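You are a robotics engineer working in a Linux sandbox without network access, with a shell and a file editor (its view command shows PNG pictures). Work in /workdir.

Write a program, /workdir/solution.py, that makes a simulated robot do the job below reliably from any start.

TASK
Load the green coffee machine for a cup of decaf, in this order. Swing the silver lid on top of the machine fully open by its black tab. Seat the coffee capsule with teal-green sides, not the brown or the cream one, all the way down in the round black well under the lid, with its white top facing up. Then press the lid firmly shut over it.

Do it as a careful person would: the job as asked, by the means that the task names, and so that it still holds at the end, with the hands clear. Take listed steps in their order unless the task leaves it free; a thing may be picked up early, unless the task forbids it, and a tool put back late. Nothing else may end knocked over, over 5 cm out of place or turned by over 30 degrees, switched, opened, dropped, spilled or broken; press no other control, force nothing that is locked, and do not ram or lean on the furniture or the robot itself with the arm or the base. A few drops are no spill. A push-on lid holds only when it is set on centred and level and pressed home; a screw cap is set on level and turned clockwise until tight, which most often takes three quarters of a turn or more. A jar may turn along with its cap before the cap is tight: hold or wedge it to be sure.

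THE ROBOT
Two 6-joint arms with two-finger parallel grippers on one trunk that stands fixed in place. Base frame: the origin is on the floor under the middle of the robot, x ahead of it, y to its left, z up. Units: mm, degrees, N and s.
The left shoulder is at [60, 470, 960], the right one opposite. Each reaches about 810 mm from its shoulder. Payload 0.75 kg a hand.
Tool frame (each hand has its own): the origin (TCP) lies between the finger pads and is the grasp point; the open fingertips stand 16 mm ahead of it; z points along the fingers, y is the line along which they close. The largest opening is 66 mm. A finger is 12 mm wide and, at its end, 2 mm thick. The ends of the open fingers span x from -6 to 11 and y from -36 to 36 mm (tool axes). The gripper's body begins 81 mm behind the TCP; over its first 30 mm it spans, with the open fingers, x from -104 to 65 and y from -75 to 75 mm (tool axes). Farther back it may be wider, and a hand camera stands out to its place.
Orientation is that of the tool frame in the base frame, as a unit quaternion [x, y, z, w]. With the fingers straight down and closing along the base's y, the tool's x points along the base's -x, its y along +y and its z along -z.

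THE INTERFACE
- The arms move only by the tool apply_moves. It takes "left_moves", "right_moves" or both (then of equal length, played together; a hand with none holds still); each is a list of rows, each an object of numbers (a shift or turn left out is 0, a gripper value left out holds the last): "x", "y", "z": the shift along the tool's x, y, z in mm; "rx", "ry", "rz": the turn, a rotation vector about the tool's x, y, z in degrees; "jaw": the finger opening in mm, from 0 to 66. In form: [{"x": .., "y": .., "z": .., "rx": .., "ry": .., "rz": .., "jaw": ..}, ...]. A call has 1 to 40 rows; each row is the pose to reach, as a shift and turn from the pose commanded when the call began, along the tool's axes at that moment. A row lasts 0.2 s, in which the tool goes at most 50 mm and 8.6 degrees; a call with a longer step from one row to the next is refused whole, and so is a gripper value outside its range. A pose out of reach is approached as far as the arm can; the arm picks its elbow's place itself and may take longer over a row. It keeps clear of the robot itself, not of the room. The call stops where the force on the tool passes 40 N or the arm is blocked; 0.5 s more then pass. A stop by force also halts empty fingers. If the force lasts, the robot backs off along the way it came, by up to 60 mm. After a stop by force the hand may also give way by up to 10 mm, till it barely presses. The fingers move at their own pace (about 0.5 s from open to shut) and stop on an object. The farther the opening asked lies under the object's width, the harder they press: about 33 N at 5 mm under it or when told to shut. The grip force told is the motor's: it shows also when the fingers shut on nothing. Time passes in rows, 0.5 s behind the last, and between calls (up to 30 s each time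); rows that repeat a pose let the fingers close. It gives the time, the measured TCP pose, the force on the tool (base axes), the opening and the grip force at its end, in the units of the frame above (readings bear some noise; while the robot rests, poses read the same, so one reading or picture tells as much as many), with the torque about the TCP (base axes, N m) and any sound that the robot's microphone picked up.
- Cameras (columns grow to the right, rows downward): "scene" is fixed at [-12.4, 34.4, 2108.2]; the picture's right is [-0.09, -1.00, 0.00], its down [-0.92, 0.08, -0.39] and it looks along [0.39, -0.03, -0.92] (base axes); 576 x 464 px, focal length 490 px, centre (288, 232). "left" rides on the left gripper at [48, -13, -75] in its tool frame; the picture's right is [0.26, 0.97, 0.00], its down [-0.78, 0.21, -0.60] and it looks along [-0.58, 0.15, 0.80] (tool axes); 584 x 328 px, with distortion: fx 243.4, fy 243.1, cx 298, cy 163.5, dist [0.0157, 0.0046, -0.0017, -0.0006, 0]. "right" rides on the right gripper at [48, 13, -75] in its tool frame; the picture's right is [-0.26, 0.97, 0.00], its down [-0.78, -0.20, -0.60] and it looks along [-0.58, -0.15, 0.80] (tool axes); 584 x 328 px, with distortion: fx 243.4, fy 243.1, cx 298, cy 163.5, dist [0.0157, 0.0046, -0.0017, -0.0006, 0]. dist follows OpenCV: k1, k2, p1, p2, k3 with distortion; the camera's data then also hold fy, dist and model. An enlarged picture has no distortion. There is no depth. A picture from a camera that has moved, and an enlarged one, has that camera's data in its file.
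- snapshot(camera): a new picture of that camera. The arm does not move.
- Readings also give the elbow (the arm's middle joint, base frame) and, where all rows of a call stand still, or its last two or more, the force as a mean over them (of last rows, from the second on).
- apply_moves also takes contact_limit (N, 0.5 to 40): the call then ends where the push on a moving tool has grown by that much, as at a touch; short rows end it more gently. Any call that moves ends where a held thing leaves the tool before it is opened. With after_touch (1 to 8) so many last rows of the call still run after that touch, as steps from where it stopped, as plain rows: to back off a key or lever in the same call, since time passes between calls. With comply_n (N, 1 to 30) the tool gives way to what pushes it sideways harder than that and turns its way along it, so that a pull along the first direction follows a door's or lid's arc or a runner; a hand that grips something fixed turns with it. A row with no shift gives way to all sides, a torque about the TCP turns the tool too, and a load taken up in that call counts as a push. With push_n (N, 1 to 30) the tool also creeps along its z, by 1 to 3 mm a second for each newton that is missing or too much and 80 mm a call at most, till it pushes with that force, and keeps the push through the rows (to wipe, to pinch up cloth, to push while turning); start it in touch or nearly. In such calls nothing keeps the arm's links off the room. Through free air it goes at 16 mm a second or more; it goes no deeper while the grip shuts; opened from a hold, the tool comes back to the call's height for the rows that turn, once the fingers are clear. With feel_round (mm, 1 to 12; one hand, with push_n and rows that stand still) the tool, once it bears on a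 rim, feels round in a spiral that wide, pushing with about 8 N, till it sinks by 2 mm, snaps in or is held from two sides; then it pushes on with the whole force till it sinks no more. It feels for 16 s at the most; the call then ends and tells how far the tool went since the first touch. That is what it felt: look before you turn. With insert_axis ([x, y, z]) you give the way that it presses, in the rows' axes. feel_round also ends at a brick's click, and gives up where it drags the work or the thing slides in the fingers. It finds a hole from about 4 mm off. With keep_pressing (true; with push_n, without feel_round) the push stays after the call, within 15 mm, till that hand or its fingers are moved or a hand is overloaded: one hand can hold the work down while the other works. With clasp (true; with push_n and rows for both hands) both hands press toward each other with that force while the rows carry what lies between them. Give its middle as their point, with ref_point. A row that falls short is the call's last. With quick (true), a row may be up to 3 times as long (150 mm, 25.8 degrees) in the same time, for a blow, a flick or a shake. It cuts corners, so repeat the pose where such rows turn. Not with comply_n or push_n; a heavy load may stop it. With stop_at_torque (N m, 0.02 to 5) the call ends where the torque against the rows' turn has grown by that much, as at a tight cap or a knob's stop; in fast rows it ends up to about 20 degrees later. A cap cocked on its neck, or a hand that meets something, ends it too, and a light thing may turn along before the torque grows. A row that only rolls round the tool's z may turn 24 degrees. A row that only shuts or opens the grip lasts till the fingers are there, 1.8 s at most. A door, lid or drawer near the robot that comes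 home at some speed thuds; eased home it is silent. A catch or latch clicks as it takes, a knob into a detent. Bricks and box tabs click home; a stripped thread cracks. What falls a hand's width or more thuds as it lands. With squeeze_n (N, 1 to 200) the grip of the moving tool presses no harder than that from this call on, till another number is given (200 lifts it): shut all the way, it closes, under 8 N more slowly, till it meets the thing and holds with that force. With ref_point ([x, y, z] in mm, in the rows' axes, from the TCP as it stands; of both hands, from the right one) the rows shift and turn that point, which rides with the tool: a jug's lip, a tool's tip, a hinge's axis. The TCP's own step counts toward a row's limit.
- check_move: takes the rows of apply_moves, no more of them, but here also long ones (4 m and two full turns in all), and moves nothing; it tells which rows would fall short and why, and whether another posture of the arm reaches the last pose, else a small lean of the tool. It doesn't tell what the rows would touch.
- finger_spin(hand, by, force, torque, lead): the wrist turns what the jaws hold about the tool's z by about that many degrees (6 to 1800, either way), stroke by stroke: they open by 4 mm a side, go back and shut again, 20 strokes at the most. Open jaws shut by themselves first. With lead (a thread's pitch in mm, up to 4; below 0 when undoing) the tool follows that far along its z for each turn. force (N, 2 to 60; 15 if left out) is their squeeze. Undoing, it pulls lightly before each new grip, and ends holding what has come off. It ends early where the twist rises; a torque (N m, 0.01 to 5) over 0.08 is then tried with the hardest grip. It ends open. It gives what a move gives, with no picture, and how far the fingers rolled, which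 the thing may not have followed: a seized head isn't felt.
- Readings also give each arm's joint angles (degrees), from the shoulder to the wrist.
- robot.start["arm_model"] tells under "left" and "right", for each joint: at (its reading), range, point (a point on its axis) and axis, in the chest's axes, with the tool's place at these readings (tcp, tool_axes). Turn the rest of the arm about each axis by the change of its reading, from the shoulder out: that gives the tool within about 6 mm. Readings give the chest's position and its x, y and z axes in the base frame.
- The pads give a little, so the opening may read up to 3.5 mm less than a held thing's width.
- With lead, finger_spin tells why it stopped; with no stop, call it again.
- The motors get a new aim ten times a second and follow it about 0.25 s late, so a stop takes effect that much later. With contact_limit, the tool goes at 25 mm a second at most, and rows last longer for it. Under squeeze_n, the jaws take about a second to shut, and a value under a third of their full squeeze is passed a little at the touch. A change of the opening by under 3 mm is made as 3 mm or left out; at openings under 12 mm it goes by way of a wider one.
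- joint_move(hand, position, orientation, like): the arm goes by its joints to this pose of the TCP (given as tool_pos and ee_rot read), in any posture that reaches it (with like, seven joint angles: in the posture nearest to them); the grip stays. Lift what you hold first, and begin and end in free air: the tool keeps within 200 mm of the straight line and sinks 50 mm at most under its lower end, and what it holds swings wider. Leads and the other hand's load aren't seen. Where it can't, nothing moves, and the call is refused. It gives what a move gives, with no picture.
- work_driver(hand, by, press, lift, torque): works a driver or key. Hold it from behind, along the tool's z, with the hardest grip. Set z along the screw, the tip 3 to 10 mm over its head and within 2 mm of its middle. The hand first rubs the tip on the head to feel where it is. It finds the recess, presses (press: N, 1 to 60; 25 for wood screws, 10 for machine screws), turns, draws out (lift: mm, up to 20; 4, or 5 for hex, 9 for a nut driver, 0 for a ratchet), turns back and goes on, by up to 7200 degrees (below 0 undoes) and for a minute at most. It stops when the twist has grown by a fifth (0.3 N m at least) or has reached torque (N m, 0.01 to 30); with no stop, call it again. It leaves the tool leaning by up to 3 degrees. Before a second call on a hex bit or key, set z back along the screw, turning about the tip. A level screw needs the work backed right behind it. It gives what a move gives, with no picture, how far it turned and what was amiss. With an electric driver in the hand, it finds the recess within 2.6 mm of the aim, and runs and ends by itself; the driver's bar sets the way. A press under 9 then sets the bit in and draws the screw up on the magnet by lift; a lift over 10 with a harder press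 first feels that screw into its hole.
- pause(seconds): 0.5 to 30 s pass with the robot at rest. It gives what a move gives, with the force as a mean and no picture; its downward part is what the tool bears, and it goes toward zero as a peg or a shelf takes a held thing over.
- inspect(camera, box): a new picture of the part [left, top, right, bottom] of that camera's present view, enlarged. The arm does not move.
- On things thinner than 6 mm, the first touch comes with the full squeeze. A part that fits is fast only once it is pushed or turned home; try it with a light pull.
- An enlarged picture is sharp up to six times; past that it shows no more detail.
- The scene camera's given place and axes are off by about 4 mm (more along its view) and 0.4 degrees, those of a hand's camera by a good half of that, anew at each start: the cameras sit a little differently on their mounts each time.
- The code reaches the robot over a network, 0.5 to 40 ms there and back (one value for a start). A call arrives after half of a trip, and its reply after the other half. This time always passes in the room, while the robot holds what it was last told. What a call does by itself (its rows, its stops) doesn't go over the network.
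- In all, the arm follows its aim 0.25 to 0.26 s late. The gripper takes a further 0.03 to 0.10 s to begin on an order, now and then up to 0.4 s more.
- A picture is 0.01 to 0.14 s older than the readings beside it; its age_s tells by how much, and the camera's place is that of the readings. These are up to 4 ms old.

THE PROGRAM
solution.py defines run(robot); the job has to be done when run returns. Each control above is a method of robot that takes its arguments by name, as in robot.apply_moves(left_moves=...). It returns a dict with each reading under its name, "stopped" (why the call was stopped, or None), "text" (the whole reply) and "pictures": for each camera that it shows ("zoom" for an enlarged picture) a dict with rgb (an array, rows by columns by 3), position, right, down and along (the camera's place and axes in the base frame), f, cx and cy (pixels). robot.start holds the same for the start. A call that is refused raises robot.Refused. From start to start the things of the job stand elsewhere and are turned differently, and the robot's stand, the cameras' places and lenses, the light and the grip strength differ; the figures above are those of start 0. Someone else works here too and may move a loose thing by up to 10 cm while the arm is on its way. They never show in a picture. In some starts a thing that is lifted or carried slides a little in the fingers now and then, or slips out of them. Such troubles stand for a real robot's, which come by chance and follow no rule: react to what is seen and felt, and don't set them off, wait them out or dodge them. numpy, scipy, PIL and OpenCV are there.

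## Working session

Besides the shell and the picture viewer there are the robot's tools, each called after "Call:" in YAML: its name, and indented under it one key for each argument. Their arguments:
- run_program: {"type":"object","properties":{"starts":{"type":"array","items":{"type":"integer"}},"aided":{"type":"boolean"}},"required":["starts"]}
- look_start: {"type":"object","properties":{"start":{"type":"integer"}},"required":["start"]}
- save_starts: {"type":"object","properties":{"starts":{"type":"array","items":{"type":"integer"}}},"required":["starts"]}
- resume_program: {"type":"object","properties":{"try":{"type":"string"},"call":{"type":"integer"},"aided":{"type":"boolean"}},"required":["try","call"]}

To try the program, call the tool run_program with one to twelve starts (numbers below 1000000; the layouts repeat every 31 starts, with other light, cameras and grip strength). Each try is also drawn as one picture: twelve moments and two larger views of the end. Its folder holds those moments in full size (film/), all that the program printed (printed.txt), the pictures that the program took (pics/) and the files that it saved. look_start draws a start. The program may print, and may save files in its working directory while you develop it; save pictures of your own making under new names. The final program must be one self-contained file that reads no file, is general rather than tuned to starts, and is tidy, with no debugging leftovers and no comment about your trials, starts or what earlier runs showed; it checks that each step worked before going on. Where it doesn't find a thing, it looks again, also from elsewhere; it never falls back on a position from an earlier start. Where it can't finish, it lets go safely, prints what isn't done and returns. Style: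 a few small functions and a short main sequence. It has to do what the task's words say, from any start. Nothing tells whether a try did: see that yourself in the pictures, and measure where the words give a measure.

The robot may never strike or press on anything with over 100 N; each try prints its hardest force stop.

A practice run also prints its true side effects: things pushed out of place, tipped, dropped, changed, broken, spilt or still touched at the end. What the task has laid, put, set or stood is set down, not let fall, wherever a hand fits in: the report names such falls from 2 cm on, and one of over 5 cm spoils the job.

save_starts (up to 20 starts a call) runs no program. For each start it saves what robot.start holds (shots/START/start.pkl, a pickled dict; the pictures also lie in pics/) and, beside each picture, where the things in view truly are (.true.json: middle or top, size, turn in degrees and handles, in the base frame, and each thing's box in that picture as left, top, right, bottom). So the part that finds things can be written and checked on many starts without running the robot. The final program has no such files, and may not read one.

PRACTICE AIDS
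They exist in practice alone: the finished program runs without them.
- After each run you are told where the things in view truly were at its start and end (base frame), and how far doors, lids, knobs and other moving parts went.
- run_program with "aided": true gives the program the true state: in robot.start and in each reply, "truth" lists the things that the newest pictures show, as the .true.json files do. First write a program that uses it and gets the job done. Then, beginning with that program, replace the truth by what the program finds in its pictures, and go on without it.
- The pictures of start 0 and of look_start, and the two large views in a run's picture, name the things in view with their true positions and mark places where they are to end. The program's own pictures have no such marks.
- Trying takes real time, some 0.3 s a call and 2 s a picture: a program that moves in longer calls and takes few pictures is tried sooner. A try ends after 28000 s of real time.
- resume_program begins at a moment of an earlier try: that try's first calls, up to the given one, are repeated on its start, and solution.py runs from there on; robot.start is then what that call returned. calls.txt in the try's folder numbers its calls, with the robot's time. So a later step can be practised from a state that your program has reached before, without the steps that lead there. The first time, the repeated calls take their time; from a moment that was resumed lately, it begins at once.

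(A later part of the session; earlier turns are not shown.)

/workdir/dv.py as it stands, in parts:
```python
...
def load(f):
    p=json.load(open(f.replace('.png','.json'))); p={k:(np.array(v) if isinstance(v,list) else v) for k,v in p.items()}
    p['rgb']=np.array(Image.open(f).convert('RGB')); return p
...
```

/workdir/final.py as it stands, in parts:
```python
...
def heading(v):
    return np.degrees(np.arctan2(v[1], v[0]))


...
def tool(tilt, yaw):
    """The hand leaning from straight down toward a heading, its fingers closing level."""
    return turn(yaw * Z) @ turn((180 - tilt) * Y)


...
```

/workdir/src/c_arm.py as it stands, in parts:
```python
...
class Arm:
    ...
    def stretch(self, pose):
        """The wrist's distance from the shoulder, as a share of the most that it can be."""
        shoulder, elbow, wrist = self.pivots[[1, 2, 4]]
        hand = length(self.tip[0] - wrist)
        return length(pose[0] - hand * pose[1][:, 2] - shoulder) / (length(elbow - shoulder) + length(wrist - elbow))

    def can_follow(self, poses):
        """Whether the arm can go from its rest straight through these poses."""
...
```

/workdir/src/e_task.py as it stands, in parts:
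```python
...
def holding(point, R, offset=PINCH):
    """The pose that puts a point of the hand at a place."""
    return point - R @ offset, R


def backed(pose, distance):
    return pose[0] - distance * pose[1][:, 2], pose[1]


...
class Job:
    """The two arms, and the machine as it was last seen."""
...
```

```bash
cd /workdir && cat src/e_task.py src/x2.py && cat lg.sh && cat dv.py mg.py
```

```text
# ---------------------------------------------------------------- handling the capsule

PINCH = np.array([2.0, 0.0, 9.0])
FINGERTIP = np.array([0.0, 0.0, 16.0])
MOST_STRETCH = 0.93
CAPSULE_SPACE = block((-45, 45), (-45, 45), (-30, 50), 1)
HAND = np.array([(x, y, z) for z, xs, ys in ((16, (0,), (-36, 36)), (-40, (-25, 25), (-62, 62)), (-90, (-35, 35), (-75, 75)),
                                             (-80, (-110, 70), (-35, 35)), (-200, (-50, 50), (-50, 50)))
                 for x in xs for y in ys])


def holding(point, R, offset=PINCH):
    """The pose that puts a point of the hand at a place."""
    return point - R @ offset, R


def backed(pose, distance):
    return pose[0] - distance * pose[1][:, 2], pose[1]


def raised(pose, distance):
    return pose[0] + distance * Z, pose[1]


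def sight(arm, shape, pose, space, limit, sway=3):
    """Look at a thing with the hand camera, and correct the arm's readings by where it shows."""
    view = arm.look(placed(pose, space))
    if arm.held:
        view.hide(placed(arm.pose, placed(arm.held, drum(CAPSULE_RADIUS + 3, -3, CAPSULE_HEIGHT + 3))))
    rolls = [(pose[0], turn(roll * view.axes[:, 2]) @ pose[1]) for roll in ((0,) if limit < 20 else (0, -5, 5, -10, 10))]
    seen, _ = max((slide(view, shape, start, int(view.f[0] / 4)) for start in rolls), key=lambda trial: trial[1])
    seen, share = fit(view, shape, seen, (15, 15, 15, sway, sway, sway))
    if share < 0.55 or length(seen[0] - pose[0]) > limit:
        raise Unfinished(f"the {arm.side} hand's camera does not show the thing where it was")
    arm.correct(seen, pose)
    return view, seen


def check_hold(arm):
    """Measure how the capsule sits between the fingers."""
    pose = placed(arm.pose, arm.held[0]), arm.pose[1] @ arm.held[1]
    view = arm.look(placed(pose, CAPSULE_SPACE))
    seen, _ = slide(view, CAPSULE_SHAPE, pose, int(view.f[0] / 6))
    seen, share = fit(view, CAPSULE_SHAPE, seen, (6, 6, 6, 15, 15, 15))
    if share < 0.6:
        arm.grip(0)
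        raise Unfinished(f"the capsule does not sit well in the {arm.side} hand")
    arm.held = within_frame(arm.pose, seen)


def pick(arm, capsule, grasp):
    """Close in on the capsule along the fingers, looking again at each stop; grip and lift it."""
    arm.via(*backed(grasp, 110), jaw=OPEN)
    if not is_teal(*sight(arm, CAPSULE_SHAPE, capsule, 1.4 * CAPSULE_SPACE, 45, 5)):
        raise Unfinished("this capsule is not the teal one")
    for distance, within, sway in ((60, 5, 2), (25, 3, 0.3), (0, 2, 0.3), (0, 2, 0.3)):
        arm.go(*backed(grasp, distance), within=within, step=10)
        sight(arm, CAPSULE_SHAPE, capsule, CAPSULE_SPACE, 15, sway)
        if length(arm.pose[0] - grasp[0]) < 2.5:
            break
    if length(arm.pose[0] - grasp[0]) > 5:
        raise Unfinished(f"the {arm.side} hand does not get to the capsule")
    arm.grip(0, squeeze_n=12)
    arm.held = within_frame(arm.pose, capsule)
    arm.go(*raised(grasp, 30), step=8)


def release(arm):
    arm.held = None
    arm.grip(arm.gap + 10)


def set_down(arm, spot, R):
    """Lower the capsule on to a spot until it bears there, and let it go."""
    def over(height):
        return spot + height * Z - underside(placed(arm.held, CAPSULE_POINTS) @ R.T), R
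    arm.go(*over(30), within=5)
    with contextlib.suppress(Unfinished):
        check_hold(arm)
    if arm.held:
        arm.go(*over(-3), within=4, step=6, tries=2)
        release(arm)
        arm.grip(OPEN)


# ---------------------------------------------------------------- the job

class Job:
    """The two arms, and the machine as it was last seen."""

    def __init__(self, robot):
        self.robot = robot
        self.left = Arm(robot, "left", (np.array([280.0, 380, 1230]), tool(45, -20)))
        self.right = Arm(robot, "right", (np.array([250.0, -560, 1160]), tool(10, -10)))
        self.machine, self.lid, self.correction = None, 0.0, (np.zeros(3), np.eye(3))

    def at(self, *point):
        return placed(self.machine, point)

    def facing(self, tilt, yaw=0):
        return self.machine[1] @ tool(tilt, yaw)

    def leaning(self, point, tilt, yaw, offset=PINCH):
        """The left hand's pose at a point of the machine, leaning no more than its reach demands."""
        poses = [holding(self.at(*point), self.facing(t, yaw), offset) for t in np.arange(tilt, 80)]
        return next((pose for pose in poses if self.left.stretch(pose) < MOST_STRETCH), poses[-1])

    @property
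    def porch(self):
        """A pose before the machine that the left hand passes between the counter and the top."""
        return self.leaning((-125, -45, 25), 54, -15)

    def room(self, pose):
        """How far the hand keeps from the machine."""
        points = (placed(pose, HAND) - self.machine[0]) @ self.machine[1]
        return np.maximum(MACHINE_SPACE.min(0) - points, points - MACHINE_SPACE.max(0))[:, :2].max(1).min()

    def survey(self):
        """Find the machine and the angle of its lid; give the picture of the lid."""
        self.machine = find_machine(self.robot, self.lid, self.machine and self.machine[0][2])
        view = enlarged(self.robot, placed(self.machine, LID_SPACE))
        self.lid = lid_angle(view, self.machine)
        return view

    def sight_machine(self, limit=15):
        return sight(self.left, machine_shape(self.lid), self.machine, LID_SPACE, limit)

    def face_machine(self):
        """Bring the left hand before the machine and measure its place from there."""
        self.left.via(*self.leaning((-125, 5, 80), 58, -10), jaw=OPEN)
        self.sight_machine(45)
        self.correction = self.left.shift, self.left.twist

    def at_tab(self, angle, back=0):
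        """The pose with one finger on either face of the tab, the lid being at an angle."""
        R = turn(-angle * X) @ turn(8 * Y) @ turn(90 * X) @ tool(90, 0)
        return backed((self.at(*swung((-14, -49, 38), angle)), self.machine[1] @ R), back)

    def swing(self, end):
        """Take the tab loosely between the fingers and lead it round the hinge to an angle."""
        arm, start = self.left, self.lid
        arm.via(*self.at_tab(start, 100), jaw=36)
        self.sight_machine(25)
        arm.go(*self.at_tab(start, 55), within=4)
        self.sight_machine()
        arm.go(*self.at_tab(start, 35), jaw=22, within=2.5)
        if not arm.go(*self.at_tab(start), step=6, within=6, tries=2):
            raise Unfinished("the fingers do not get round the tab")
        beyond = end + 7 * np.sign(end - start)
        for angle in np.linspace(start, beyond, int(abs(end - start) / 15) + 2)[1:]:
            arm.go(*self.at_tab(angle), step=5, within=7, tries=2)
        self.lid = end
        arm.go(*self.at_tab(end), step=5)
        arm.go(*self.at_tab(end, 60), step=12)
        arm.trail.pop()
        arm.go(*self.at_tab(end, 100))


def open_lid(job):
    for _ in range(3):
        job.survey()
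        if job.lid > LID_OPEN - 3:
            return
        job.face_machine()
        job.swing(LID_OPEN)
        job.left.retire()
    raise Unfinished("the lid does not stay open")


def find_capsule(job):
    """Look closely at every likely spot on the counter that an arm can reach."""
    counter = job.machine[0][2] - MACHINE_HEIGHT
    for spot in capsule_spots(overview(job.robot), counter):
        if min(length(spot - arm.pivots[1]) for arm in (job.left, job.right)) < 800:
            capsule = examine(enlarged(job.robot, placed((spot, np.eye(3)), CAPSULE_SPACE)), spot)
            if capsule:
                return capsule[0] + (counter - placed(capsule, CAPSULE_POINTS)[:, 2].min()) * Z, capsule[1]
    raise Unfinished("the teal capsule is not to be seen")


def grasps(job, arm, capsule, tilts, height):
    """Ways to grip an upright capsule at a height, clear of the machine, the easiest first."""
    point = placed(capsule, height * Z)
    radial = heading(point - arm.pivots[1])
    found = []
    for tilt, yaw in itertools.product(tilts, range(-60, 61, 10)):
        grasp = holding(point, tool(tilt, radial + yaw))
        stretch = max(arm.stretch(pose) for pose in (grasp, backed(grasp, 110)))
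        if stretch < MOST_STRETCH and min(job.room(pose) for pose in (grasp, backed(grasp, 55))) > 12:
            found.append((abs(yaw) / 200 + max(stretch, 0.8) + abs(tilt - tilts[0]) / 100, grasp))
    return [grasp for _, grasp in sorted(found, key=lambda pair: pair[0])]


def loading_grasp(job, capsule):
    """A way for the left hand to take the capsule that also serves at the well, if there is one."""
    for grasp in grasps(job, job.left, capsule, [54], 21):
        ways = between(job.porch, backed(grasp, 110), 30, 15) + between(job.porch, raised(grasp, 30), 30, 15)
        if min(map(job.room, ways)) > 12:
            return grasp


def bring_near(job, capsule):
    """Stand the capsule, with the right hand, on a bare spot from which the left one can load it."""
    arm, bare = job.right, bareness(overview(job.robot), job.machine)
    spots = [job.at(x, y, -MACHINE_HEIGHT) for y in (-175, -200, -150) for x in (-105, -125, -85)]
    for spot in spots:
        if bare(spot + np.vstack([circle(r, 0) for r in (20, 45)])) > 0.9 and loading_grasp(job, (spot, np.eye(3))):
            for tilt in (33, 45, 55):
                takes, puts = (grasps(job, arm, pose, [tilt], 18) for pose in (capsule, (spot, np.eye(3))))
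                if takes and puts:
                    pick(arm, capsule, takes[0])
                    arm.trail.pop()
                    arm.go(*raised(takes[0], 45))
                    arm.go(*raised(puts[0], 45))
                    arm.trail.append(raised(backed(puts[0], 60), 40))
                    return set_down(arm, spot, puts[0][1])
    raise Unfinished("the capsule is out of reach")


def insert(job):
    """Carry the held capsule over the well, lower it until the fingers near the rim, and let go."""
    arm = job.left
    arm.go(*job.porch)
    arm.trail.pop()
    arm.shift, arm.twist = job.correction
    check_hold(arm)
    R = job.leaning((0, 0, 60), 54, 2)[1]

    def over(x, height):
        return job.at(x, -1, height) - underside(placed(arm.held, CAPSULE_POINTS) @ R.T), R
    arm.via(*over(-110, 45))
    for x in (-55, 0):
        arm.go(*over(x, 42), within=4)
        check_hold(arm)
        job.sight_machine(25)
    arm.go(*over(0, WELL_HEIGHT + 5), within=2)
    low = over(0, 0)[0]
    low[2] = holding(job.at(0, 0, WELL_HEIGHT + 6), R)[0][2]
    arm.go(low, within=2.5, step=4, tries=3)
    release(arm)
    arm.go(low + 22 * Z, step=8)


def is_seated(view, machine):
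    """Whether a picture from above shows the capsule's white top, level, at its place in the well."""
    seen, _ = slide(view, CAPSULE_SHAPE[1:], machine, int(8 * view.f[0] / view.depth(machine[0])))
    seen, share = fit(view, CAPSULE_SHAPE[1:], seen, (5, 5, 0.1, 0.1, 0.1, 0.1), (6, 4, 4))
    u, v = view.pixels(placed(seen, circle(15, CAPSULE_HEIGHT))).astype(int).T
    white = np.median(view.cues[WHITE][v, u]) > 0.6 and np.median(view.cues[GREEN][v, u]) < 0.2
    return white and share > 0.7 and length(seen[0] - machine[0]) < 8


def load_capsule(job):
    for _ in range(4):
        if is_seated(job.survey(), job.machine):
            return
        capsule = find_capsule(job)
        grasp = loading_grasp(job, capsule)
        if grasp:
            job.left.via(*job.porch)
            pick(job.left, capsule, grasp)
            insert(job)
            job.left.retire()
        else:
            bring_near(job, capsule)
            job.right.retire()
    raise Unfinished("the capsule does not come to sit in the well")


def shut_lid(job):
    arm = job.left
    job.survey()
    job.face_machine()
    if job.lid > 15:
        job.swing(0)
    job.lid = 0
    press = job.leaning((0, -44, 42), 50, -10, FINGERTIP)
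    arm.go(*raised(backed(press, 70), 10), jaw=OPEN)
    job.sight_machine(25)
    arm.go(*raised(press, 25), jaw=0, within=4)
    arm.go(*raised(press, 6), step=6, within=4, tries=2)
    arm.send([raised(arm.aim, -depth) for depth in (*range(6, 48, 6), 48, 48, 48, 48, 32, 16, 0)])
    arm.go(*raised(press, 35))
    arm.go(*job.leaning((-90, -20, 45), 60, -5), jaw=OPEN)
    view, seen = job.sight_machine()
    if lid_angle(view, seen) > 2:
        raise Unfinished("the lid does not stay shut")


def attempt(job, step, tries):
    """Do a step, starting afresh from the arms' rests after any trouble; tell whether it got done."""
    for _ in range(tries):
        try:
            for arm in (job.left, job.right):
                arm.retire()
            step(job)
            return True
        except (Unfinished, job.robot.Refused) as trouble:
            print(f"{step.__name__}: {trouble}")
    return False


def run(robot):
    job = Job(robot)
    steps = [(open_lid, 3, "open the lid"), (load_capsule, 6, "seat the capsule"), (shut_lid, 3, "shut the lid")]
    while steps and attempt(job, *steps[0][:2]):
        steps.pop(0)
    attempt(job, lambda job: None, 2)
    print("Not done: " + ", ".join(step[2] for step in steps) if steps else "The machine is loaded and shut.")


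# ---- dev logging
np.set_printoptions(precision=1,suppress=True,linewidth=200)
LOG=open('log.txt','w',buffering=1); TRUTH={}; N=[0]
def log(*a): print(f'[{N[0]}]',*a,file=LOG)
def tru():
    c=TRUTH.get('decaf coffee capsule'); l=TRUTH.get('coffee machine lid'); w=TRUTH.get('coffee machine capsule well')
    return (f"cap {[int(v) for v in c['centre']]} t{c['tilt']} " if c else '')+(f"lid {l['now']} " if l else '')+(f"W {[int(v) for v in w['top']]}" if w else '')
class Proxy:
    def __init__(s,r): s.r=r; s.start=r.start; s.Refused=r.Refused
    def __getattr__(s,name):
        def call(**k):
            rep=getattr(s.r,name)(**k); N[0]+=1
            if 'truth' in rep and name in('inspect','snapshot'): TRUTH.clear(); TRUTH.update({t['name']:t for t in rep['truth']})
            if rep.get('stopped') or rep.get('heard'): log('   !',name,'stopped',rep.get('stopped'),'heard',rep.get('heard'))
            if 'push_n' in k: log('   push',rep['text'].split('time')[0][:300],rep['left_contact_force'])
            return rep
        return call
_f,_g,ERR=Arm.follow,Arm.go,[]
def _follow(s,path,jaw=None):
    ok=_f(s,path,jaw); ERR.append(round(float(length(s.pose[0]-path[-1][0])),1) if ok else 'STOP'); return ok
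def _go(s,p,*a,**k):
    ERR.clear(); r=_g(s,p,*a,**k)
    if len(ERR)>2 or not r: log('     go',s.side,np.array(p),ERR,s.play.round(2).tolist()[1:3])
    return r
Arm.follow,Arm.go=_follow,_go
_fit=fit; LAST=[0]
def fit(*a,**k):
    r=_fit(*a,**k); LAST[0]=round(float(r[1]),2); return r
def wrap(name,show,owner=None):
    f=getattr(owner,name) if owner else globals()[name]
    def g(*a,**k):
        try: r=f(*a,**k)
        except Unfinished as e: log(name,'FAILS',e,LAST[0],tru()); raise
        log(name,show(r,*a)); return r
    g.__name__=name
    if owner: setattr(owner,name,g)
    else: globals()[name]=g
def hold(a):
    c=placed(a.held,12.4*Z); return f"gap {a.gap} in hand {c} axis {a.held[1][:,2].round(2).tolist()} est {placed(a.pose,c)}"
wrap('sight',lambda r,a,*_:f"{a.side} {LAST[0]} shift {a.shift} twist {rotvec(a.twist)} | {tru()}")
wrap('check_hold',lambda r,a:f"{LAST[0]} {hold(a)} | {tru()}")
wrap('pick',lambda r,a,c,g:f"{a.side} {hold(a)}")
wrap('survey',lambda r,j:f"{LAST[0]} {j.machine[0]} yaw {rotvec(j.machine[1])[2]:.1f} lid {j.lid} | {tru()}",Job)
wrap('lid_angle',lambda r,*_:f"{r} | {tru()}")
wrap('find_capsule',lambda r,j:f"{LAST[0]} {r[0]} axis {r[1][:,2].round(2).tolist()} | {tru()}")
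wrap('is_seated',lambda r,*_:f"{r} {LAST[0]} | {tru()}")
_rel=release
def release(a):
    if 'truth' in a.robot.start: a.robot.snapshot(camera='scene')
    log('release',a.side,hold(a),'|',tru()); _rel(a)
_run=run
def run(robot): _run(Proxy(robot))
# lg.sh run-number: short digest of the logs
for d in /workdir/runs/$1_start*; do echo "== $(basename $d)"; grep -E "FAILS|stopped stopped|thud|release left|STOP|go .*\[.*[0-9][0-9]\.[0-9]\] \[" $d/log.txt | sed 's/(the readings.*//; s/the commanded.*//; s/lid 100.0 W.*//' | cut -c1-${2:-150}; done
import json,glob,pickle,sys
from PIL import Image
for f in ('a_geom','b_vision','c_arm','d_find','e_task'): exec(open(f'/workdir/src/{f}.py').read())
np.set_printoptions(precision=1,suppress=True,linewidth=200)
def load(f):
    p=json.load(open(f.replace('.png','.json'))); p={k:(np.array(v) if isinstance(v,list) else v) for k,v in p.items()}
    p['rgb']=np.array(Image.open(f).convert('RGB')); return p
def hand_pose(v,side):
    s=1 if side=='left' else -1
    M=np.array([[.258*s,.966,0],[-.78,.207*s,-.595],[-.575,.153*s,.803]]); U,_,V=np.linalg.svd(v.axes@M); R=U@V
    return v.eye-R@[48,-13*s,-75],R
def hview(f,side,gap):
    v=View(load(f)); p,R=hand_pose(v,side)
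    for s in (-1,1): v.hide(finger_points(gap,s)@R.T+p)
    return v,p,R
def draw(v,shape,pose,sc=2,crop=None):
    im=cv2.resize(v.rgb,None,fx=sc,fy=sc,interpolation=cv2.INTER_CUBIC)
    P,o,b,k=outline(v,shape,pose); px=v.pixels(P); m,c=find_edges(v,px,o,b,4)
    for q,g in zip(px,(c>0)&(abs(m)<2.5)): cv2.circle(im,tuple((q*sc).astype(int)),1,(0,0,255) if g else (255,0,0),-1)
    if crop:
        c=(px.mean(0)*sc).astype(int); im=np.pad(im,((crop,crop),(crop,crop),(0,0)))[c[1]:c[1]+2*crop,c[0]:c[0]+2*crop]
    return im
import sys, numpy as np
from PIL import Image, ImageDraw
# mg.py out cols scale files...
out,cols,sc=sys.argv[1],int(sys.argv[2]),float(sys.argv[3]); ims=[Image.open(f).convert('RGB') for f in sys.argv[4:]]
ims=[i.resize((int(i.width*sc),int(i.height*sc)),Image.LANCZOS) for i in ims]
w=max(i.width for i in ims); rows=[ims[k:k+cols] for k in range(0,len(ims),cols)]
H=sum(max(i.height for i in r) for r in rows); M=Image.new('RGB',(w*cols,H)); y=0; n=0
for r in rows:
    for k,i in enumerate(r):
        M.paste(i,(k*w,y)); f=sys.argv[4+n].split('/'); ImageDraw.Draw(M).text((k*w+3,y+3),(f[1]+' ' if len(f)>2 else '')+f[-1],fill=(255,0,255)); n+=1
    y+=max(i.height for i in r)
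M.save(out)
```

```bash
cd /workdir && ls runs | tail -12 && cat runs/014_start22/log.txt | cut -c1-230 | tail -32 && ls runs/014_start22/pics | tail -30 | tr '\n' ' '
```

```text
012_start8
013_start21
013_start22
013_start8
014_start1
014_start17
014_start2
014_start21
014_start22
014_start4
014_start5
014_start6
[80] pick left gap 33.1 in hand [12.4  0.7 13. ] axis [-0.81, -0.01, -0.59] est [ 333.  -122.8  968.2]
[82] check_hold 1.0 gap 33.1 in hand [11.3  0.4 13.1] axis [-0.81, -0.01, -0.58] est [ 303.4    3.4 1142.4] | cap [301, 13, 1150] t2 lid 100.0 W [440, 55, 1136]
[85] check_hold 0.97 gap 33.1 in hand [12.2 -0.4 10.2] axis [-0.78, -0.01, -0.62] est [ 383.9   45.5 1186.7] | cap [385, 56, 1194] t13 lid 100.0 W [440, 55, 1136]
[86] sight left 0.94 shift [ 15.4   8.5 -14.4] twist [0.7 2.5 3. ] | cap [385, 56, 1194] t13 lid 100.0 W [440, 55, 1136]
[88] check_hold 0.97 gap 33.1 in hand [11.5 -0.5 10.3] axis [-0.77, -0.02, -0.64] est [ 443.5   45.7 1189. ] | cap [443, 54, 1193] t13 lid 100.0 W [440, 55, 1136]
[89] sight left 0.94 shift [ 10.1   2.8 -12.9] twist [0.1 2.3 3.3] | cap [443, 53, 1193] t13 lid 100.0 W [440, 55, 1136]
[93]      go left [ 436.8   46.2 1173.3] [14.6, 6.9, 6.3] [1.37, 0.52]
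[94] release left gap 35.7 in hand [11.5 -0.5 10.3] axis [-0.77, -0.02, -0.64] est [ 437.3   41.9 1156.9] | cap [443, 57, 1167] t41 lid 100.0 W [440, 55, 1136]
[105] lid_angle 101.0 | cap [445, 60, 1152] t85 lid 100.0 W [447, 61, 1136]
[105] survey 0.75 [ 448.8   52.9 1130. ] yaw -0.9 lid 101.0 | cap [445, 60, 1152] t85 lid 100.0 W [447, 61, 1136]
[105] is_seated False 0.72 | cap [445, 60, 1152] t85 lid 100.0 W [447, 61, 1136]
[126] find_capsule FAILS the teal capsule is not to be seen 0.28 cap [445, 60, 1152] t85 lid 100.0 W [447, 61, 1136]
[129] lid_angle 101.0 | cap [445, 60, 1152] t85 lid 100.0 W [447, 61, 1136]
[129] survey 0.74 [ 448.8   52.9 1130. ] yaw -0.9 lid 101.0 | cap [445, 60, 1152] t85 lid 100.0 W [447, 61, 1136]
[129] is_seated False 0.68 | cap [445, 60, 1152] t85 lid 100.0 W [447, 61, 1136]
[152] find_capsule FAILS the teal capsule is not to be seen 0.39 cap [445, 60, 1152] t85 lid 100.0 W [447, 61, 1136]
[155] lid_angle 101.0 | cap [445, 60, 1152] t85 lid 100.0 W [447, 61, 1136]
[155] survey 0.74 [ 448.8   52.9 1130. ] yaw -0.9 lid 101.0 | cap [445, 60, 1152] t85 lid 100.0 W [447, 61, 1136]
[155] is_seated False 0.7 | cap [445, 60, 1152] t85 lid 100.0 W [447, 61, 1136]
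[176] find_capsule FAILS the teal capsule is not to be seen 0.41 cap [445, 60, 1152] t85 lid 100.0 W [447, 61, 1136]
[179] lid_angle 101.0 | cap [445, 60, 1152] t85 lid 100.0 W [447, 61, 1136]
[179] survey 0.74 [ 448.8   52.9 1130.1] yaw -0.9 lid 101.0 | cap [445, 60, 1152] t85 lid 100.0 W [447, 61, 1136]
[179] is_seated False 0.69 | cap [445, 60, 1152] t85 lid 100.0 W [447, 61, 1136]
[201] find_capsule FAILS the teal capsule is not to be seen 0.4 cap [445, 60, 1152] t85 lid 100.0 W [447, 61, 1136]
[204] lid_angle 101.0 | cap [445, 60, 1152] t85 lid 100.0 W [447, 61, 1136]
[204] survey 0.74 [ 448.8   52.9 1130.1] yaw -0.9 lid 101.0 | cap [445, 60, 1152] t85 lid 100.0 W [447, 61, 1136]
[204] is_seated False 0.7 | cap [445, 60, 1152] t85 lid 100.0 W [447, 61, 1136]
[224] find_capsule FAILS the teal capsule is not to be seen 0.13 cap [445, 60, 1152] t85 lid 100.0 W [447, 61, 1136]
[227] lid_angle 101.0 | cap [445, 60, 1152] t85 lid 100.0 W [447, 61, 1136]
[227] survey 0.74 [ 448.8   52.9 1130.1] yaw -0.9 lid 101.0 | cap [445, 60, 1152] t85 lid 100.0 W [447, 61, 1136]
[227] is_seated False 0.71 | cap [445, 60, 1152] t85 lid 100.0 W [447, 61, 1136]
[248] find_capsule FAILS the teal capsule is not to be seen 0.36 cap [445, 60, 1152] t85 lid 100.0 W [447, 61, 1136]
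250_zoom.json 250_zoom.png 251_zoom.json 251_zoom.png 252_zoom.json 252_zoom.png 253_zoom.json 253_zoom.png 254_zoom.json 254_zoom.png 255_zoom.json 255_zoom.png 256_zoom.json 256_zoom.png 257_zoom.json 257_zoom.png 258_zoom.json 258_zoom.png 259_zoom.json 259_zoom.png 260_zoom.json 260_zoom.png 261_zoom.json 261_zoom.png 262_zoom.json 262_zoom.png 263_zoom.json 263_zoom.png 264_zoom.json 264_zoom.png 
```

```bash
cd /workdir && for s in 4 5 6 1 2 17; do echo == $s; grep -B9 "release left" runs/014_start$s/log.txt | cut -c1-200; done
```

```text
== 4
[71] sight left 0.93 shift [1.3 3.7 3.8] twist [-2.4  4.1  0.2] | cap [331, -118, 948] t0 lid 100.0 W [439, 55, 1136]
[73] sight left 1.0 shift [1.8 2.4 2.9] twist [-2.4  4.   0.2] | cap [331, -118, 948] t0 lid 100.0 W [439, 55, 1136]
[75] pick left gap 33.1 in hand [11.8 -0.5 11.3] axis [-0.81, -0.0, -0.59] est [ 326.  -115.2  972.7]
[77] check_hold 1.0 gap 33.1 in hand [ 9.7 -0.3 11.1] axis [-0.81, -0.0, -0.59] est [ 301.     9.6 1155.1] | cap [302, 11, 1155] t2 lid 100.0 W [439, 55, 1136]
[80] check_hold 1.0 gap 33.1 in hand [ 9.8  0.1 10.5] axis [-0.8, -0.01, -0.6] est [ 382.2   56.2 1196.2] | cap [385, 57, 1195] t13 lid 100.0 W [439, 55, 1136]
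[81] sight left 0.95 shift [-3.3  0.9 -0.6] twist [-3.9  1.7  0.1] | cap [385, 57, 1195] t13 lid 100.0 W [439, 55, 1136]
[83] check_hold 1.0 gap 33.1 in hand [ 9.4 -0.1 11.3] axis [-0.8, -0.01, -0.6] est [ 438.4   53.3 1195.5] | cap [438, 53, 1195] t13 lid 100.0 W [439, 55, 1136]
[84] sight left 0.91 shift [-8.  -3.9  1.9] twist [-4.8  0.3  0.7] | cap [438, 53, 1195] t13 lid 100.0 W [439, 55, 1136]
[89]      go left [ 431.3   54.2 1180.3] [5.4, 5.5, 5.5] [1.19, 0.35]
[90] release left gap 32.8 in hand [ 9.4 -0.1 11.3] axis [-0.8, -0.01, -0.6] est [ 437.3   54.5 1172.7] | cap [442, 59, 1170] t12 lid 100.0 
== 5
[75] sight left 0.98 shift [ 1.1 -2.   8.8] twist [-0.7  3.1 -0.2] | cap [333, -118, 948] t0 lid 100.0 W [440, 55, 1136]
[79]      go left [ 328.5 -122.1  975. ] [4.6, 2.8, 3.5, 1.1] [1.16, 0.49]
[80] sight left 0.98 shift [ 0.9 -1.8  9.1] twist [-0.7  3.1 -0.2] | cap [333, -118, 948] t0 lid 100.0 W [440, 55, 1136]
[82] pick left gap 33.3 in hand [ 6.7  0.2 12.8] axis [-0.8, -0.01, -0.6] est [ 335.6 -125.   994.7]
[84] check_hold 1.0 gap 33.3 in hand [ 7.3 -0.2 12.6] axis [-0.81, -0.01, -0.59] est [ 306.9   -4.9 1164.9] | cap [308, 6, 1155] t1 lid 100.0 W [440, 55, 1136]
[87] check_hold 1.0 gap 33.3 in hand [ 6.5 -0.  12.9] axis [-0.81, -0.02, -0.59] est [ 383.4   45.9 1208. ] | cap [386, 56, 1195] t18 lid 100.0 W [440, 55, 1136]
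[88] sight left 0.85 shift [-1.7 -4.1  4. ] twist [-2.2  1.5  0.2] | cap [386, 56, 1195] t18 lid 100.0 W [440, 55, 1136]
[90] check_hold 1.0 gap 33.3 in hand [ 6.6 -0.3 13.6] axis [-0.81, -0.01, -0.59] est [ 439.6   44.5 1204.8] | cap [440, 54, 1194] t17 lid 100.0 W [440, 55, 1136]
[91] sight left 0.89 shift [-7.2 -8.3  6.8] twist [-3.9 -1.7  1.3] | cap [440, 53, 1194] t17 lid 100.0 W [440, 55, 1136]
[95] release left gap 33.3 in hand [ 6.6 -0.3 13.6] axis [-0.81, -0.01, -0.59] est [ 437.9   44.4 1180.9] | cap [443, 58, 1167] t14 lid 100.0 W [440, 55, 1136]
== 6
[69] sight left 1.0 shift [ 1.   7.8 14.9] twist [ 2.6 -1.6 -0.3] | cap [332, -121, 948] t0 lid 100.0 W [440, 55, 1136]
[71] sight left 1.0 shift [ 0.6  7.3 12.9] twist [ 2.6 -1.6 -0.3] | cap [332, -121, 948] t0 lid 100.0 W [440, 55, 1136]
[73] sight left 0.99 shift [ 0.8  6.7 11.7] twist [ 2.6 -1.6 -0.3] | cap [332, -121, 948] t0 lid 100.0 W [440, 55, 1136]
[75] pick left gap 33.2 in hand [10.   0.5 11.7] axis [-0.81, 0.01, -0.58] est [ 324.7 -113.9  987.5]
[77] check_hold 1.0 gap 33.2 in hand [ 9.8 -1.2 11.7] axis [-0.81, 0.02, -0.58] est [ 297.8   12.5 1175.7] | cap [307, 13, 1162] t1 lid 100.0 W [440, 55, 1136]
[80] check_hold 0.99 gap 33.2 in hand [11.  -1.9  9.8] axis [-0.81, -0.0, -0.59] est [ 376.2   56.2 1202. ] | cap [385, 56, 1191] t13 lid 100.0 W [440, 55, 1136]
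[81] sight left 0.92 shift [-3.8  7.5 15.6] twist [ 2.  -2.2  1.8] | cap [386, 56, 1191] t13 lid 100.0 W [440, 55, 1136]
[83] check_hold 0.97 gap 33.2 in hand [ 9.7 -2.3 10. ] axis [-0.77, -0.0, -0.63] est [ 433.9   56.3 1207.9] | cap [441, 54, 1194] t13 lid 100.0 W [440, 55, 1136]
[84] sight left 0.89 shift [-8.7  3.8 17.2] twist [ 1.9 -1.9  1.2] | cap [441, 54, 1194] t13 lid 100.0 W [440, 55, 1136]
[88] release left gap 33.2 in hand [ 9.7 -2.3 10. ] axis [-0.77, -0.0, -0.63] est [ 431.8   56.7 1180.1] | cap [444, 58, 1165] t13 lid 100.0 
== 1
[71] sight left 0.9 shift [ 9.7 -7.8 -2.8] twist [-0.1  1.  -0. ] | cap [385, -68, 948] t0 lid 100.0 W [490, 105, 1136]
[73] sight left 0.91 shift [ 9.4 -8.  -4.1] twist [-0.1  1.  -0. ] | cap [385, -68, 948] t0 lid 100.0 W [490, 105, 1136]
[75] sight left 0.92 shift [10.  -9.4 -5.1] twist [-0.1  0.9 -0. ] | cap [385, -68, 948] t0 lid 100.0 W [490, 105, 1136]
[77] pick left gap 33.7 in hand [10.1  1.8 11.2] axis [-0.81, -0.0, -0.59] est [393.8 -70.6 975.4]
[79] check_hold 1.0 gap 33.7 in hand [10.2 -0.9 10.5] axis [-0.81, 0.0, -0.58] est [ 368.6   52.6 1152.3] | cap [359, 62, 1160] t2 lid 100.0 W [490, 105, 1136]
[82] check_hold 0.99 gap 33.7 in hand [11.  -1.4  9.5] axis [-0.81, -0.01, -0.58] est [ 441.5   97.9 1186.8] | cap [433, 107, 1195] t7 lid 100.0 W [490, 105, 1136]
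[83] sight left 0.84 shift [ 8.8 -7.5 -5. ] twist [-0.5 -1.3  1.7] | cap [433, 107, 1195] t7 lid 100.0 W [490, 105, 1136]
[85] check_hold 0.98 gap 33.7 in hand [10.3 -0.8 11.1] axis [-0.81, 0.01, -0.58] est [ 500.    96.9 1187.7] | cap [490, 105, 1195] t6 lid 100.0 W [490, 105, 1136]
[86] sight left 0.86 shift [ 7.6 -7.6 -2.7] twist [-1.5 -2.3  2.3] | cap [491, 105, 1195] t6 lid 100.0 W [490, 105, 1136]
[90] release left gap 33.7 in hand [10.3 -0.8 11.1] axis [-0.81, 0.01, -0.58] est [ 500.4   95.1 1161.1] | cap [491, 103, 1166] t6 lid 100.0 
== 2
[72] sight left 0.98 shift [-8.3 -7.7 -1.6] twist [-1.2 -0.6  0.2] | cap [385, -67, 948] t0 lid 98.4 W [490, 105, 1136]
[75] sight left 1.0 shift [-8.4 -7.8 -1.9] twist [-1.2 -0.6  0.2] | cap [385, -67, 948] t0 lid 98.4 W [490, 105, 1136]
[77] pick left gap 33.1 in hand [ 8.6  1.5 15.9] axis [-0.81, 0.01, -0.58] est [393.2 -65.5 979.4]
[79] check_hold 1.0 gap 33.1 in hand [ 8.   0.6 15.4] axis [-0.8, -0.0, -0.6] est [ 375.1   61.7 1163.6] | cap [371, 61, 1163] t3 lid 98.4 W [490, 105, 1136]
[82] check_hold 1.0 gap 33.1 in hand [ 9.   0.2 14.2] axis [-0.8, -0.01, -0.6] est [ 436.8  104.9 1191.2] | cap [434, 104, 1193] t7 lid 98.4 W [490, 105, 1136]
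[83] sight left 0.89 shift [ 0.  -8.4  6.3] twist [-2.4 -4.   2.2] | cap [435, 104, 1193] t7 lid 98.4 W [490, 105, 1136]
[85] check_hold 1.0 gap 33.1 in hand [ 8.1  0.5 15.3] axis [-0.8, -0.01, -0.6] est [ 496.2  105.9 1193. ] | cap [491, 105, 1194] t6 lid 98.4 W [490, 105, 1136]
[86] sight left 0.82 shift [-1.1 -7.7  7.5] twist [-2.9 -5.2  3.4] | cap [491, 105, 1194] t6 lid 98.4 W [490, 105, 1136]
[89]      go left [ 484.4  104.7 1201.1] [4.3, 3.2, 1.8] [1.02, 0.39]
[91] release left gap 33.1 in hand [ 8.1  0.5 15.3] axis [-0.8, -0.01, -0.6] est [ 493.2  104.2 1164.6] | cap [489, 102, 1164] t5 lid 98.4 
== 17
[71] sight left 0.83 shift [-5.5  5.9 13.6] twist [-4.7  2.2 -0. ] | cap [483, 31, 948] t0 lid 99.9 W [590, 205, 1136]
[75]      go left [482.   41.2 969.1] [2.3, 2.3, 2.4, 1.3] [1.11, 0.62]
[76] sight left 0.85 shift [-4.8  3.8 12.8] twist [-4.7  2.3 -0. ] | cap [483, 31, 948] t0 lid 99.9 W [590, 205, 1136]
[78] pick left gap 33.2 in hand [ 9.8  2.3 12.1] axis [-0.81, 0.01, -0.59] est [487.1  39.9 984.3]
[80] check_hold 1.0 gap 33.2 in hand [ 9.3  0.8 11.8] axis [-0.81, 0.0, -0.59] est [ 456.9  156.2 1159.6] | cap [458, 157, 1153] t2 lid 99.9 W [590, 205, 1136]
[83] check_hold 0.97 gap 33.2 in hand [10.2  0.1 11.1] axis [-0.81, 0.01, -0.59] est [ 533.1  205.5 1198.8] | cap [537, 207, 1192] t6 lid 99.9 W [590, 205, 1136]
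[84] sight left 0.85 shift [-7.5 -1.8  7.6] twist [-5.1 -1.4  0.8] | cap [538, 207, 1192] t6 lid 99.9 W [590, 205, 1136]
[86] check_hold 0.98 gap 33.2 in hand [ 9.2  0.3 12.8] axis [-0.81, -0.0, -0.59] est [ 594.3  208.1 1197.1] | cap [594, 206, 1193] t5 lid 99.9 W [590, 205, 1136]
[87] sight left 0.87 shift [-7.3 -1.   9.9] twist [-5.8 -3.   1. ] | cap [595, 206, 1193] t5 lid 99.9 W [590, 205, 1136]
[91] release left gap 33.2 in hand [ 9.2  0.3 12.8] axis [-0.81, -0.0, -0.59] est [ 592.   207.4 1171. ] | cap [591, 205, 1164] t4 lid 99.9 
```

```bash
cd /workdir && grep survey runs/014_start22/log.txt | head -4 | cut -c1-150; p=runs/014_start22/pics; ls $p | grep png | sed -n 88,110p | tr '\n' ' '; python3 mg.py v/a.png 2 1.3 $p/098_zoom.png $p/099_zoom.png $p/101_zoom.png $p/102_zoom.png
```

```text
[5] survey 0.76 [ 442.1   47.4 1130. ] yaw 0.1 lid 0.0 | cap [504, -280, 948] t0 lid -0.0 W [440, 55, 1136]
[30] survey 0.74 [ 442.    47.1 1130. ] yaw 0.1 lid 101.0 | cap [504, -280, 948] t0 lid 100.0 W [440, 55, 1136]
[33] survey 0.74 [ 442.    46.8 1130. ] yaw 0.1 lid 101.0 | cap [504, -280, 948] t0 lid 100.0 W [440, 55, 1136]
[62] survey 0.74 [ 442.    46.9 1130. ] yaw 0.1 lid 101.0 | cap [335, -118, 948] t0 lid 100.0 W [440, 55, 1136]
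166_zoom.png 167_zoom.png 168_zoom.png 169_scene.png 170_zoom.png 171_zoom.png 172_scene.png 173_zoom.png 174_zoom.png 175_zoom.png 176_zoom.png 177_zoom.png 178_zoom.png 179_zoom.png 180_zoom.png 181_zoom.png 182_zoom.png 183_zoom.png 184_zoom.png 185_zoom.png 186_zoom.png 187_zoom.png 188_zoom.png 
```

View /workdir/v/a.png

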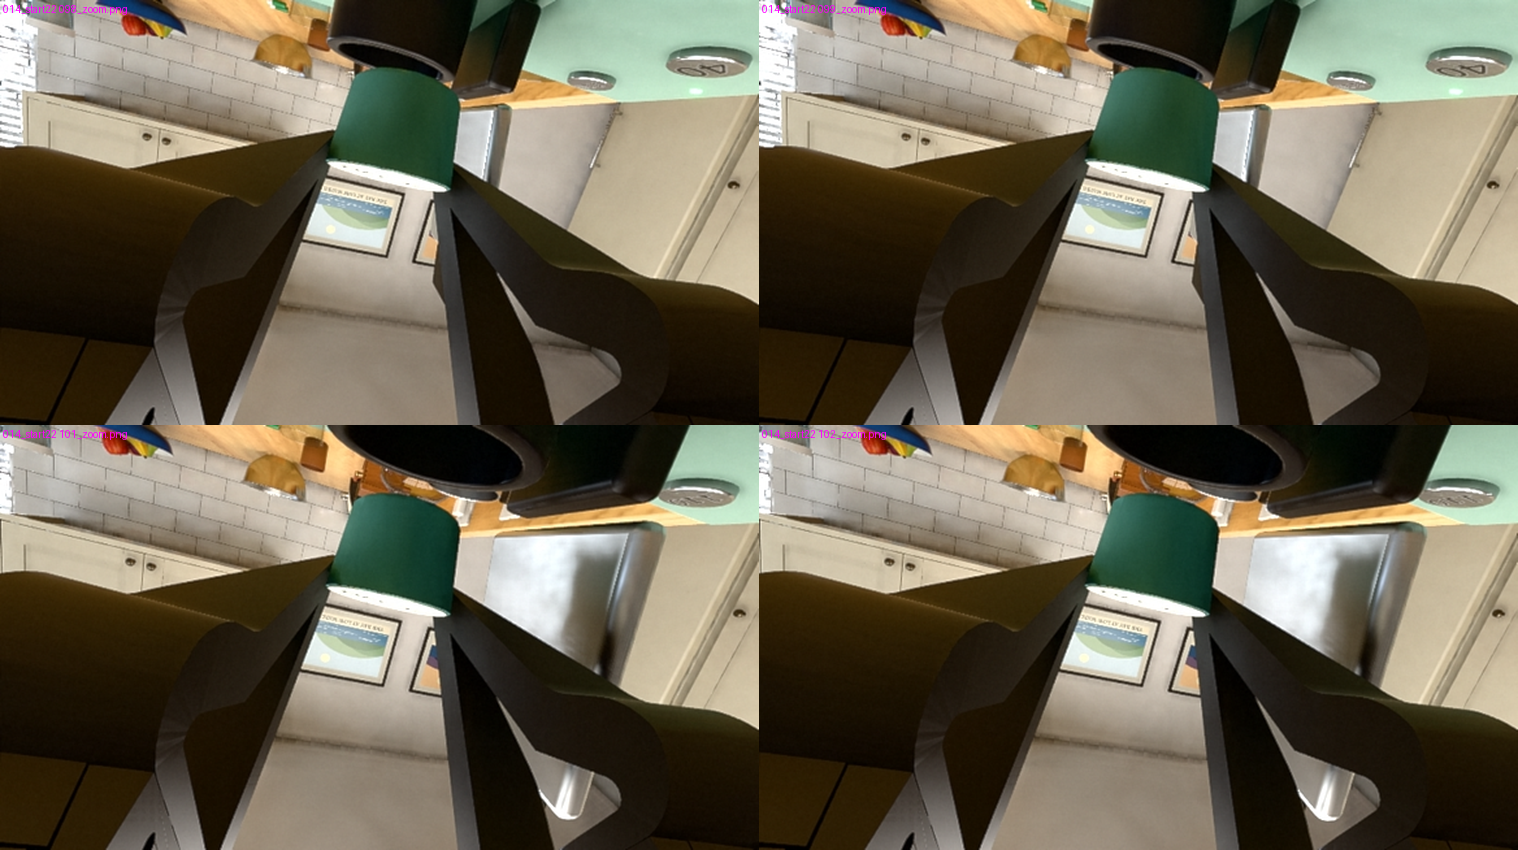

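```bash
cd /workdir && cat t16.py | head -40; ls shots | tr '\n' ' '; python3 - <<'E'
import pickle
s=pickle.load(open('/workdir/shots/0/start.pkl','rb'))
print(s['arm_model']['right']['range'], s['arm_model']['right']['at'])
import json,glob
for t in json.load(open(glob.glob('/workdir/shots/0/pics/*scene.true.json')[0])): print(t)
E
```

```text
exec(open('dv.py').read())
for s in (0,3,8,27,21):
    d=pickle.load(open(f'shots/{s}/start.pkl','rb')); T={x['name']:x for x in json.load(open(f'shots/{s}/pics/000_scene.true.json'))['things']}
    W=np.array(T['coffee machine capsule well']['top'])
    class Rb: start=d
    j=Job(Rb()); j.machine=(W,np.eye(3)); L=j.left; q=L.inverse(L.rest,L.zero)[0]; print(W)
    prev=L.rest
    for nm,p in [('view',j.leaning((-125,5,80),58,-10))]+[((a,b),j.at_tab(a,b)) for a,b in ((0,100),(0,0),(30,0),(60,0),(107,0),(100,100))]:
        for x in between(prev,p,20,5): q,m=L.inverse(x,q)
        prev=p
        if s in (3,8,21): print('  ',nm,p[0]-W,q,round(m,1),round(L.stretch(p),3))
0 1 10 11 12 13 14 15 16 17 18 19 2 20 21 22 23 24 25 26 27 28 29 3 30 4 5 6 7 8 9 [[-175.0, 175.0], [-104.0, 70.0], [0.0, 0.0], [2.0, 178.0], [-175.0, 175.0], [-105.0, 126.0], [-175.0, 175.0]] [-0.02, -19.24, 0.0, 90.8, 0.08, 108.92, 0.14]
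time_s
things
```

View /workdir/start0/pics/000_scene.png

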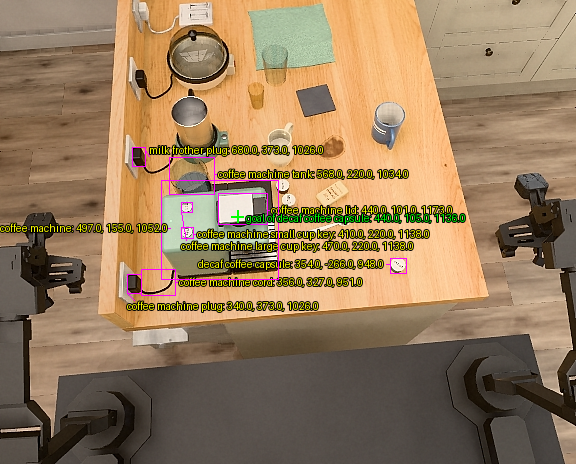

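```bash
cd /workdir && cat > t17.py <<'E'
exec(open('dv.py').read())
import time
d=pickle.load(open('shots/0/start.pkl','rb'))
class Rb: start=d
j=Job(Rb())
t0=time.time()
for arm in (j.right,j.left):
  for P in ((350,-270),(300,-200),(335,-120),(385,-70),(485,30),(500,-280),(600,-150),(400,-350)):
    p=np.array([*P,953.]); rad=heading(p-arm.pivots[1])
    for tilt in (-33,0,52):
        s=''
        for yaw in range(-180,180,15):
            g=holding(p,tool(tilt,rad+yaw))
            ok=max(arm.stretch(x) for x in (g,backed(g,110)))<0.95
            s+= '.' if not ok else ('#' if arm.can_follow([backed(g,110),g]) else 'x')
        print(arm.side,P,f'{tilt:4d}',s[:12],s[12:])
print(time.time()-t0)
E
python3 t17.py
```

```text
right (350, -270)  -33 x########xx. ..xx######xx
right (350, -270)    0 x########### ##########xx
right (350, -270)   52 ....x####### ########x...
right (300, -200)  -33 x########x.. ...x#####xxx
right (300, -200)    0 x########### #########xxx
right (300, -200)   52 ....x####### ########x...
right (335, -120)  -33 x######..... ......##xxxx
right (335, -120)    0 x########### ########xxxx
right (335, -120)   52 ......###### #######.....
right (385, -70)  -33 x#####...... .......#xxxx
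right (385, -70)    0 ............ ............
right (385, -70)   52 .......##### ######......
right (485, 30)  -33 x#.......... ...........x
right (485, 30)    0 ............ ............
right (485, 30)   52 .........### ####........
right (500, -280)  -33 x######..... ......####xx
right (500, -280)    0 x########### ##########xx
right (500, -280)   52 ......###### #######.....
right (600, -150)  -33 x##......... ..........xx
right (600, -150)    0 ............ ............
right (600, -150)   52 .........### ####........
right (400, -350)  -33 x########x.. ...x#######x
right (400, -350)    0 x########### ###########x
right (400, -350)   52 ....x####### ########x...
left (350, -270)  -33 ............ ............
left (350, -270)    0 ............ ............
left (350, -270)   52 ............ ............
left (300, -200)  -33 ............ ............
left (300, -200)    0 ............ ............
left (300, -200)   52 ...........# ##..........
left (335, -120)  -33 xx.......... ...........#
left (335, -120)    0 ............ ............
left (335, -120)   52 .........### ####........
left (385, -70)  -33 xxx......... ..........##
left (385, -70)    0 ............ ............
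left (385, -70)   52 .........### ####........
left (485, 30)  -33 xx##........ .........###
left (485, 30)    0 ............ ............
left (485, 30)   52 ........#### #####.......
left (500, -280)  -33 ............ ............
left (500, -280)    0 ............ ............
left (500, -280)   52 ............ ............
left (600, -150)  -33 ............ ............
left (600, -150)    0 ............ ............
left (600, -150)   52 ............ ............
left (400, -350)  -33 ............ ............
left (400, -350)    0 ............ ............
left (400, -350)   52 ............ ............
3.37251615524292
```

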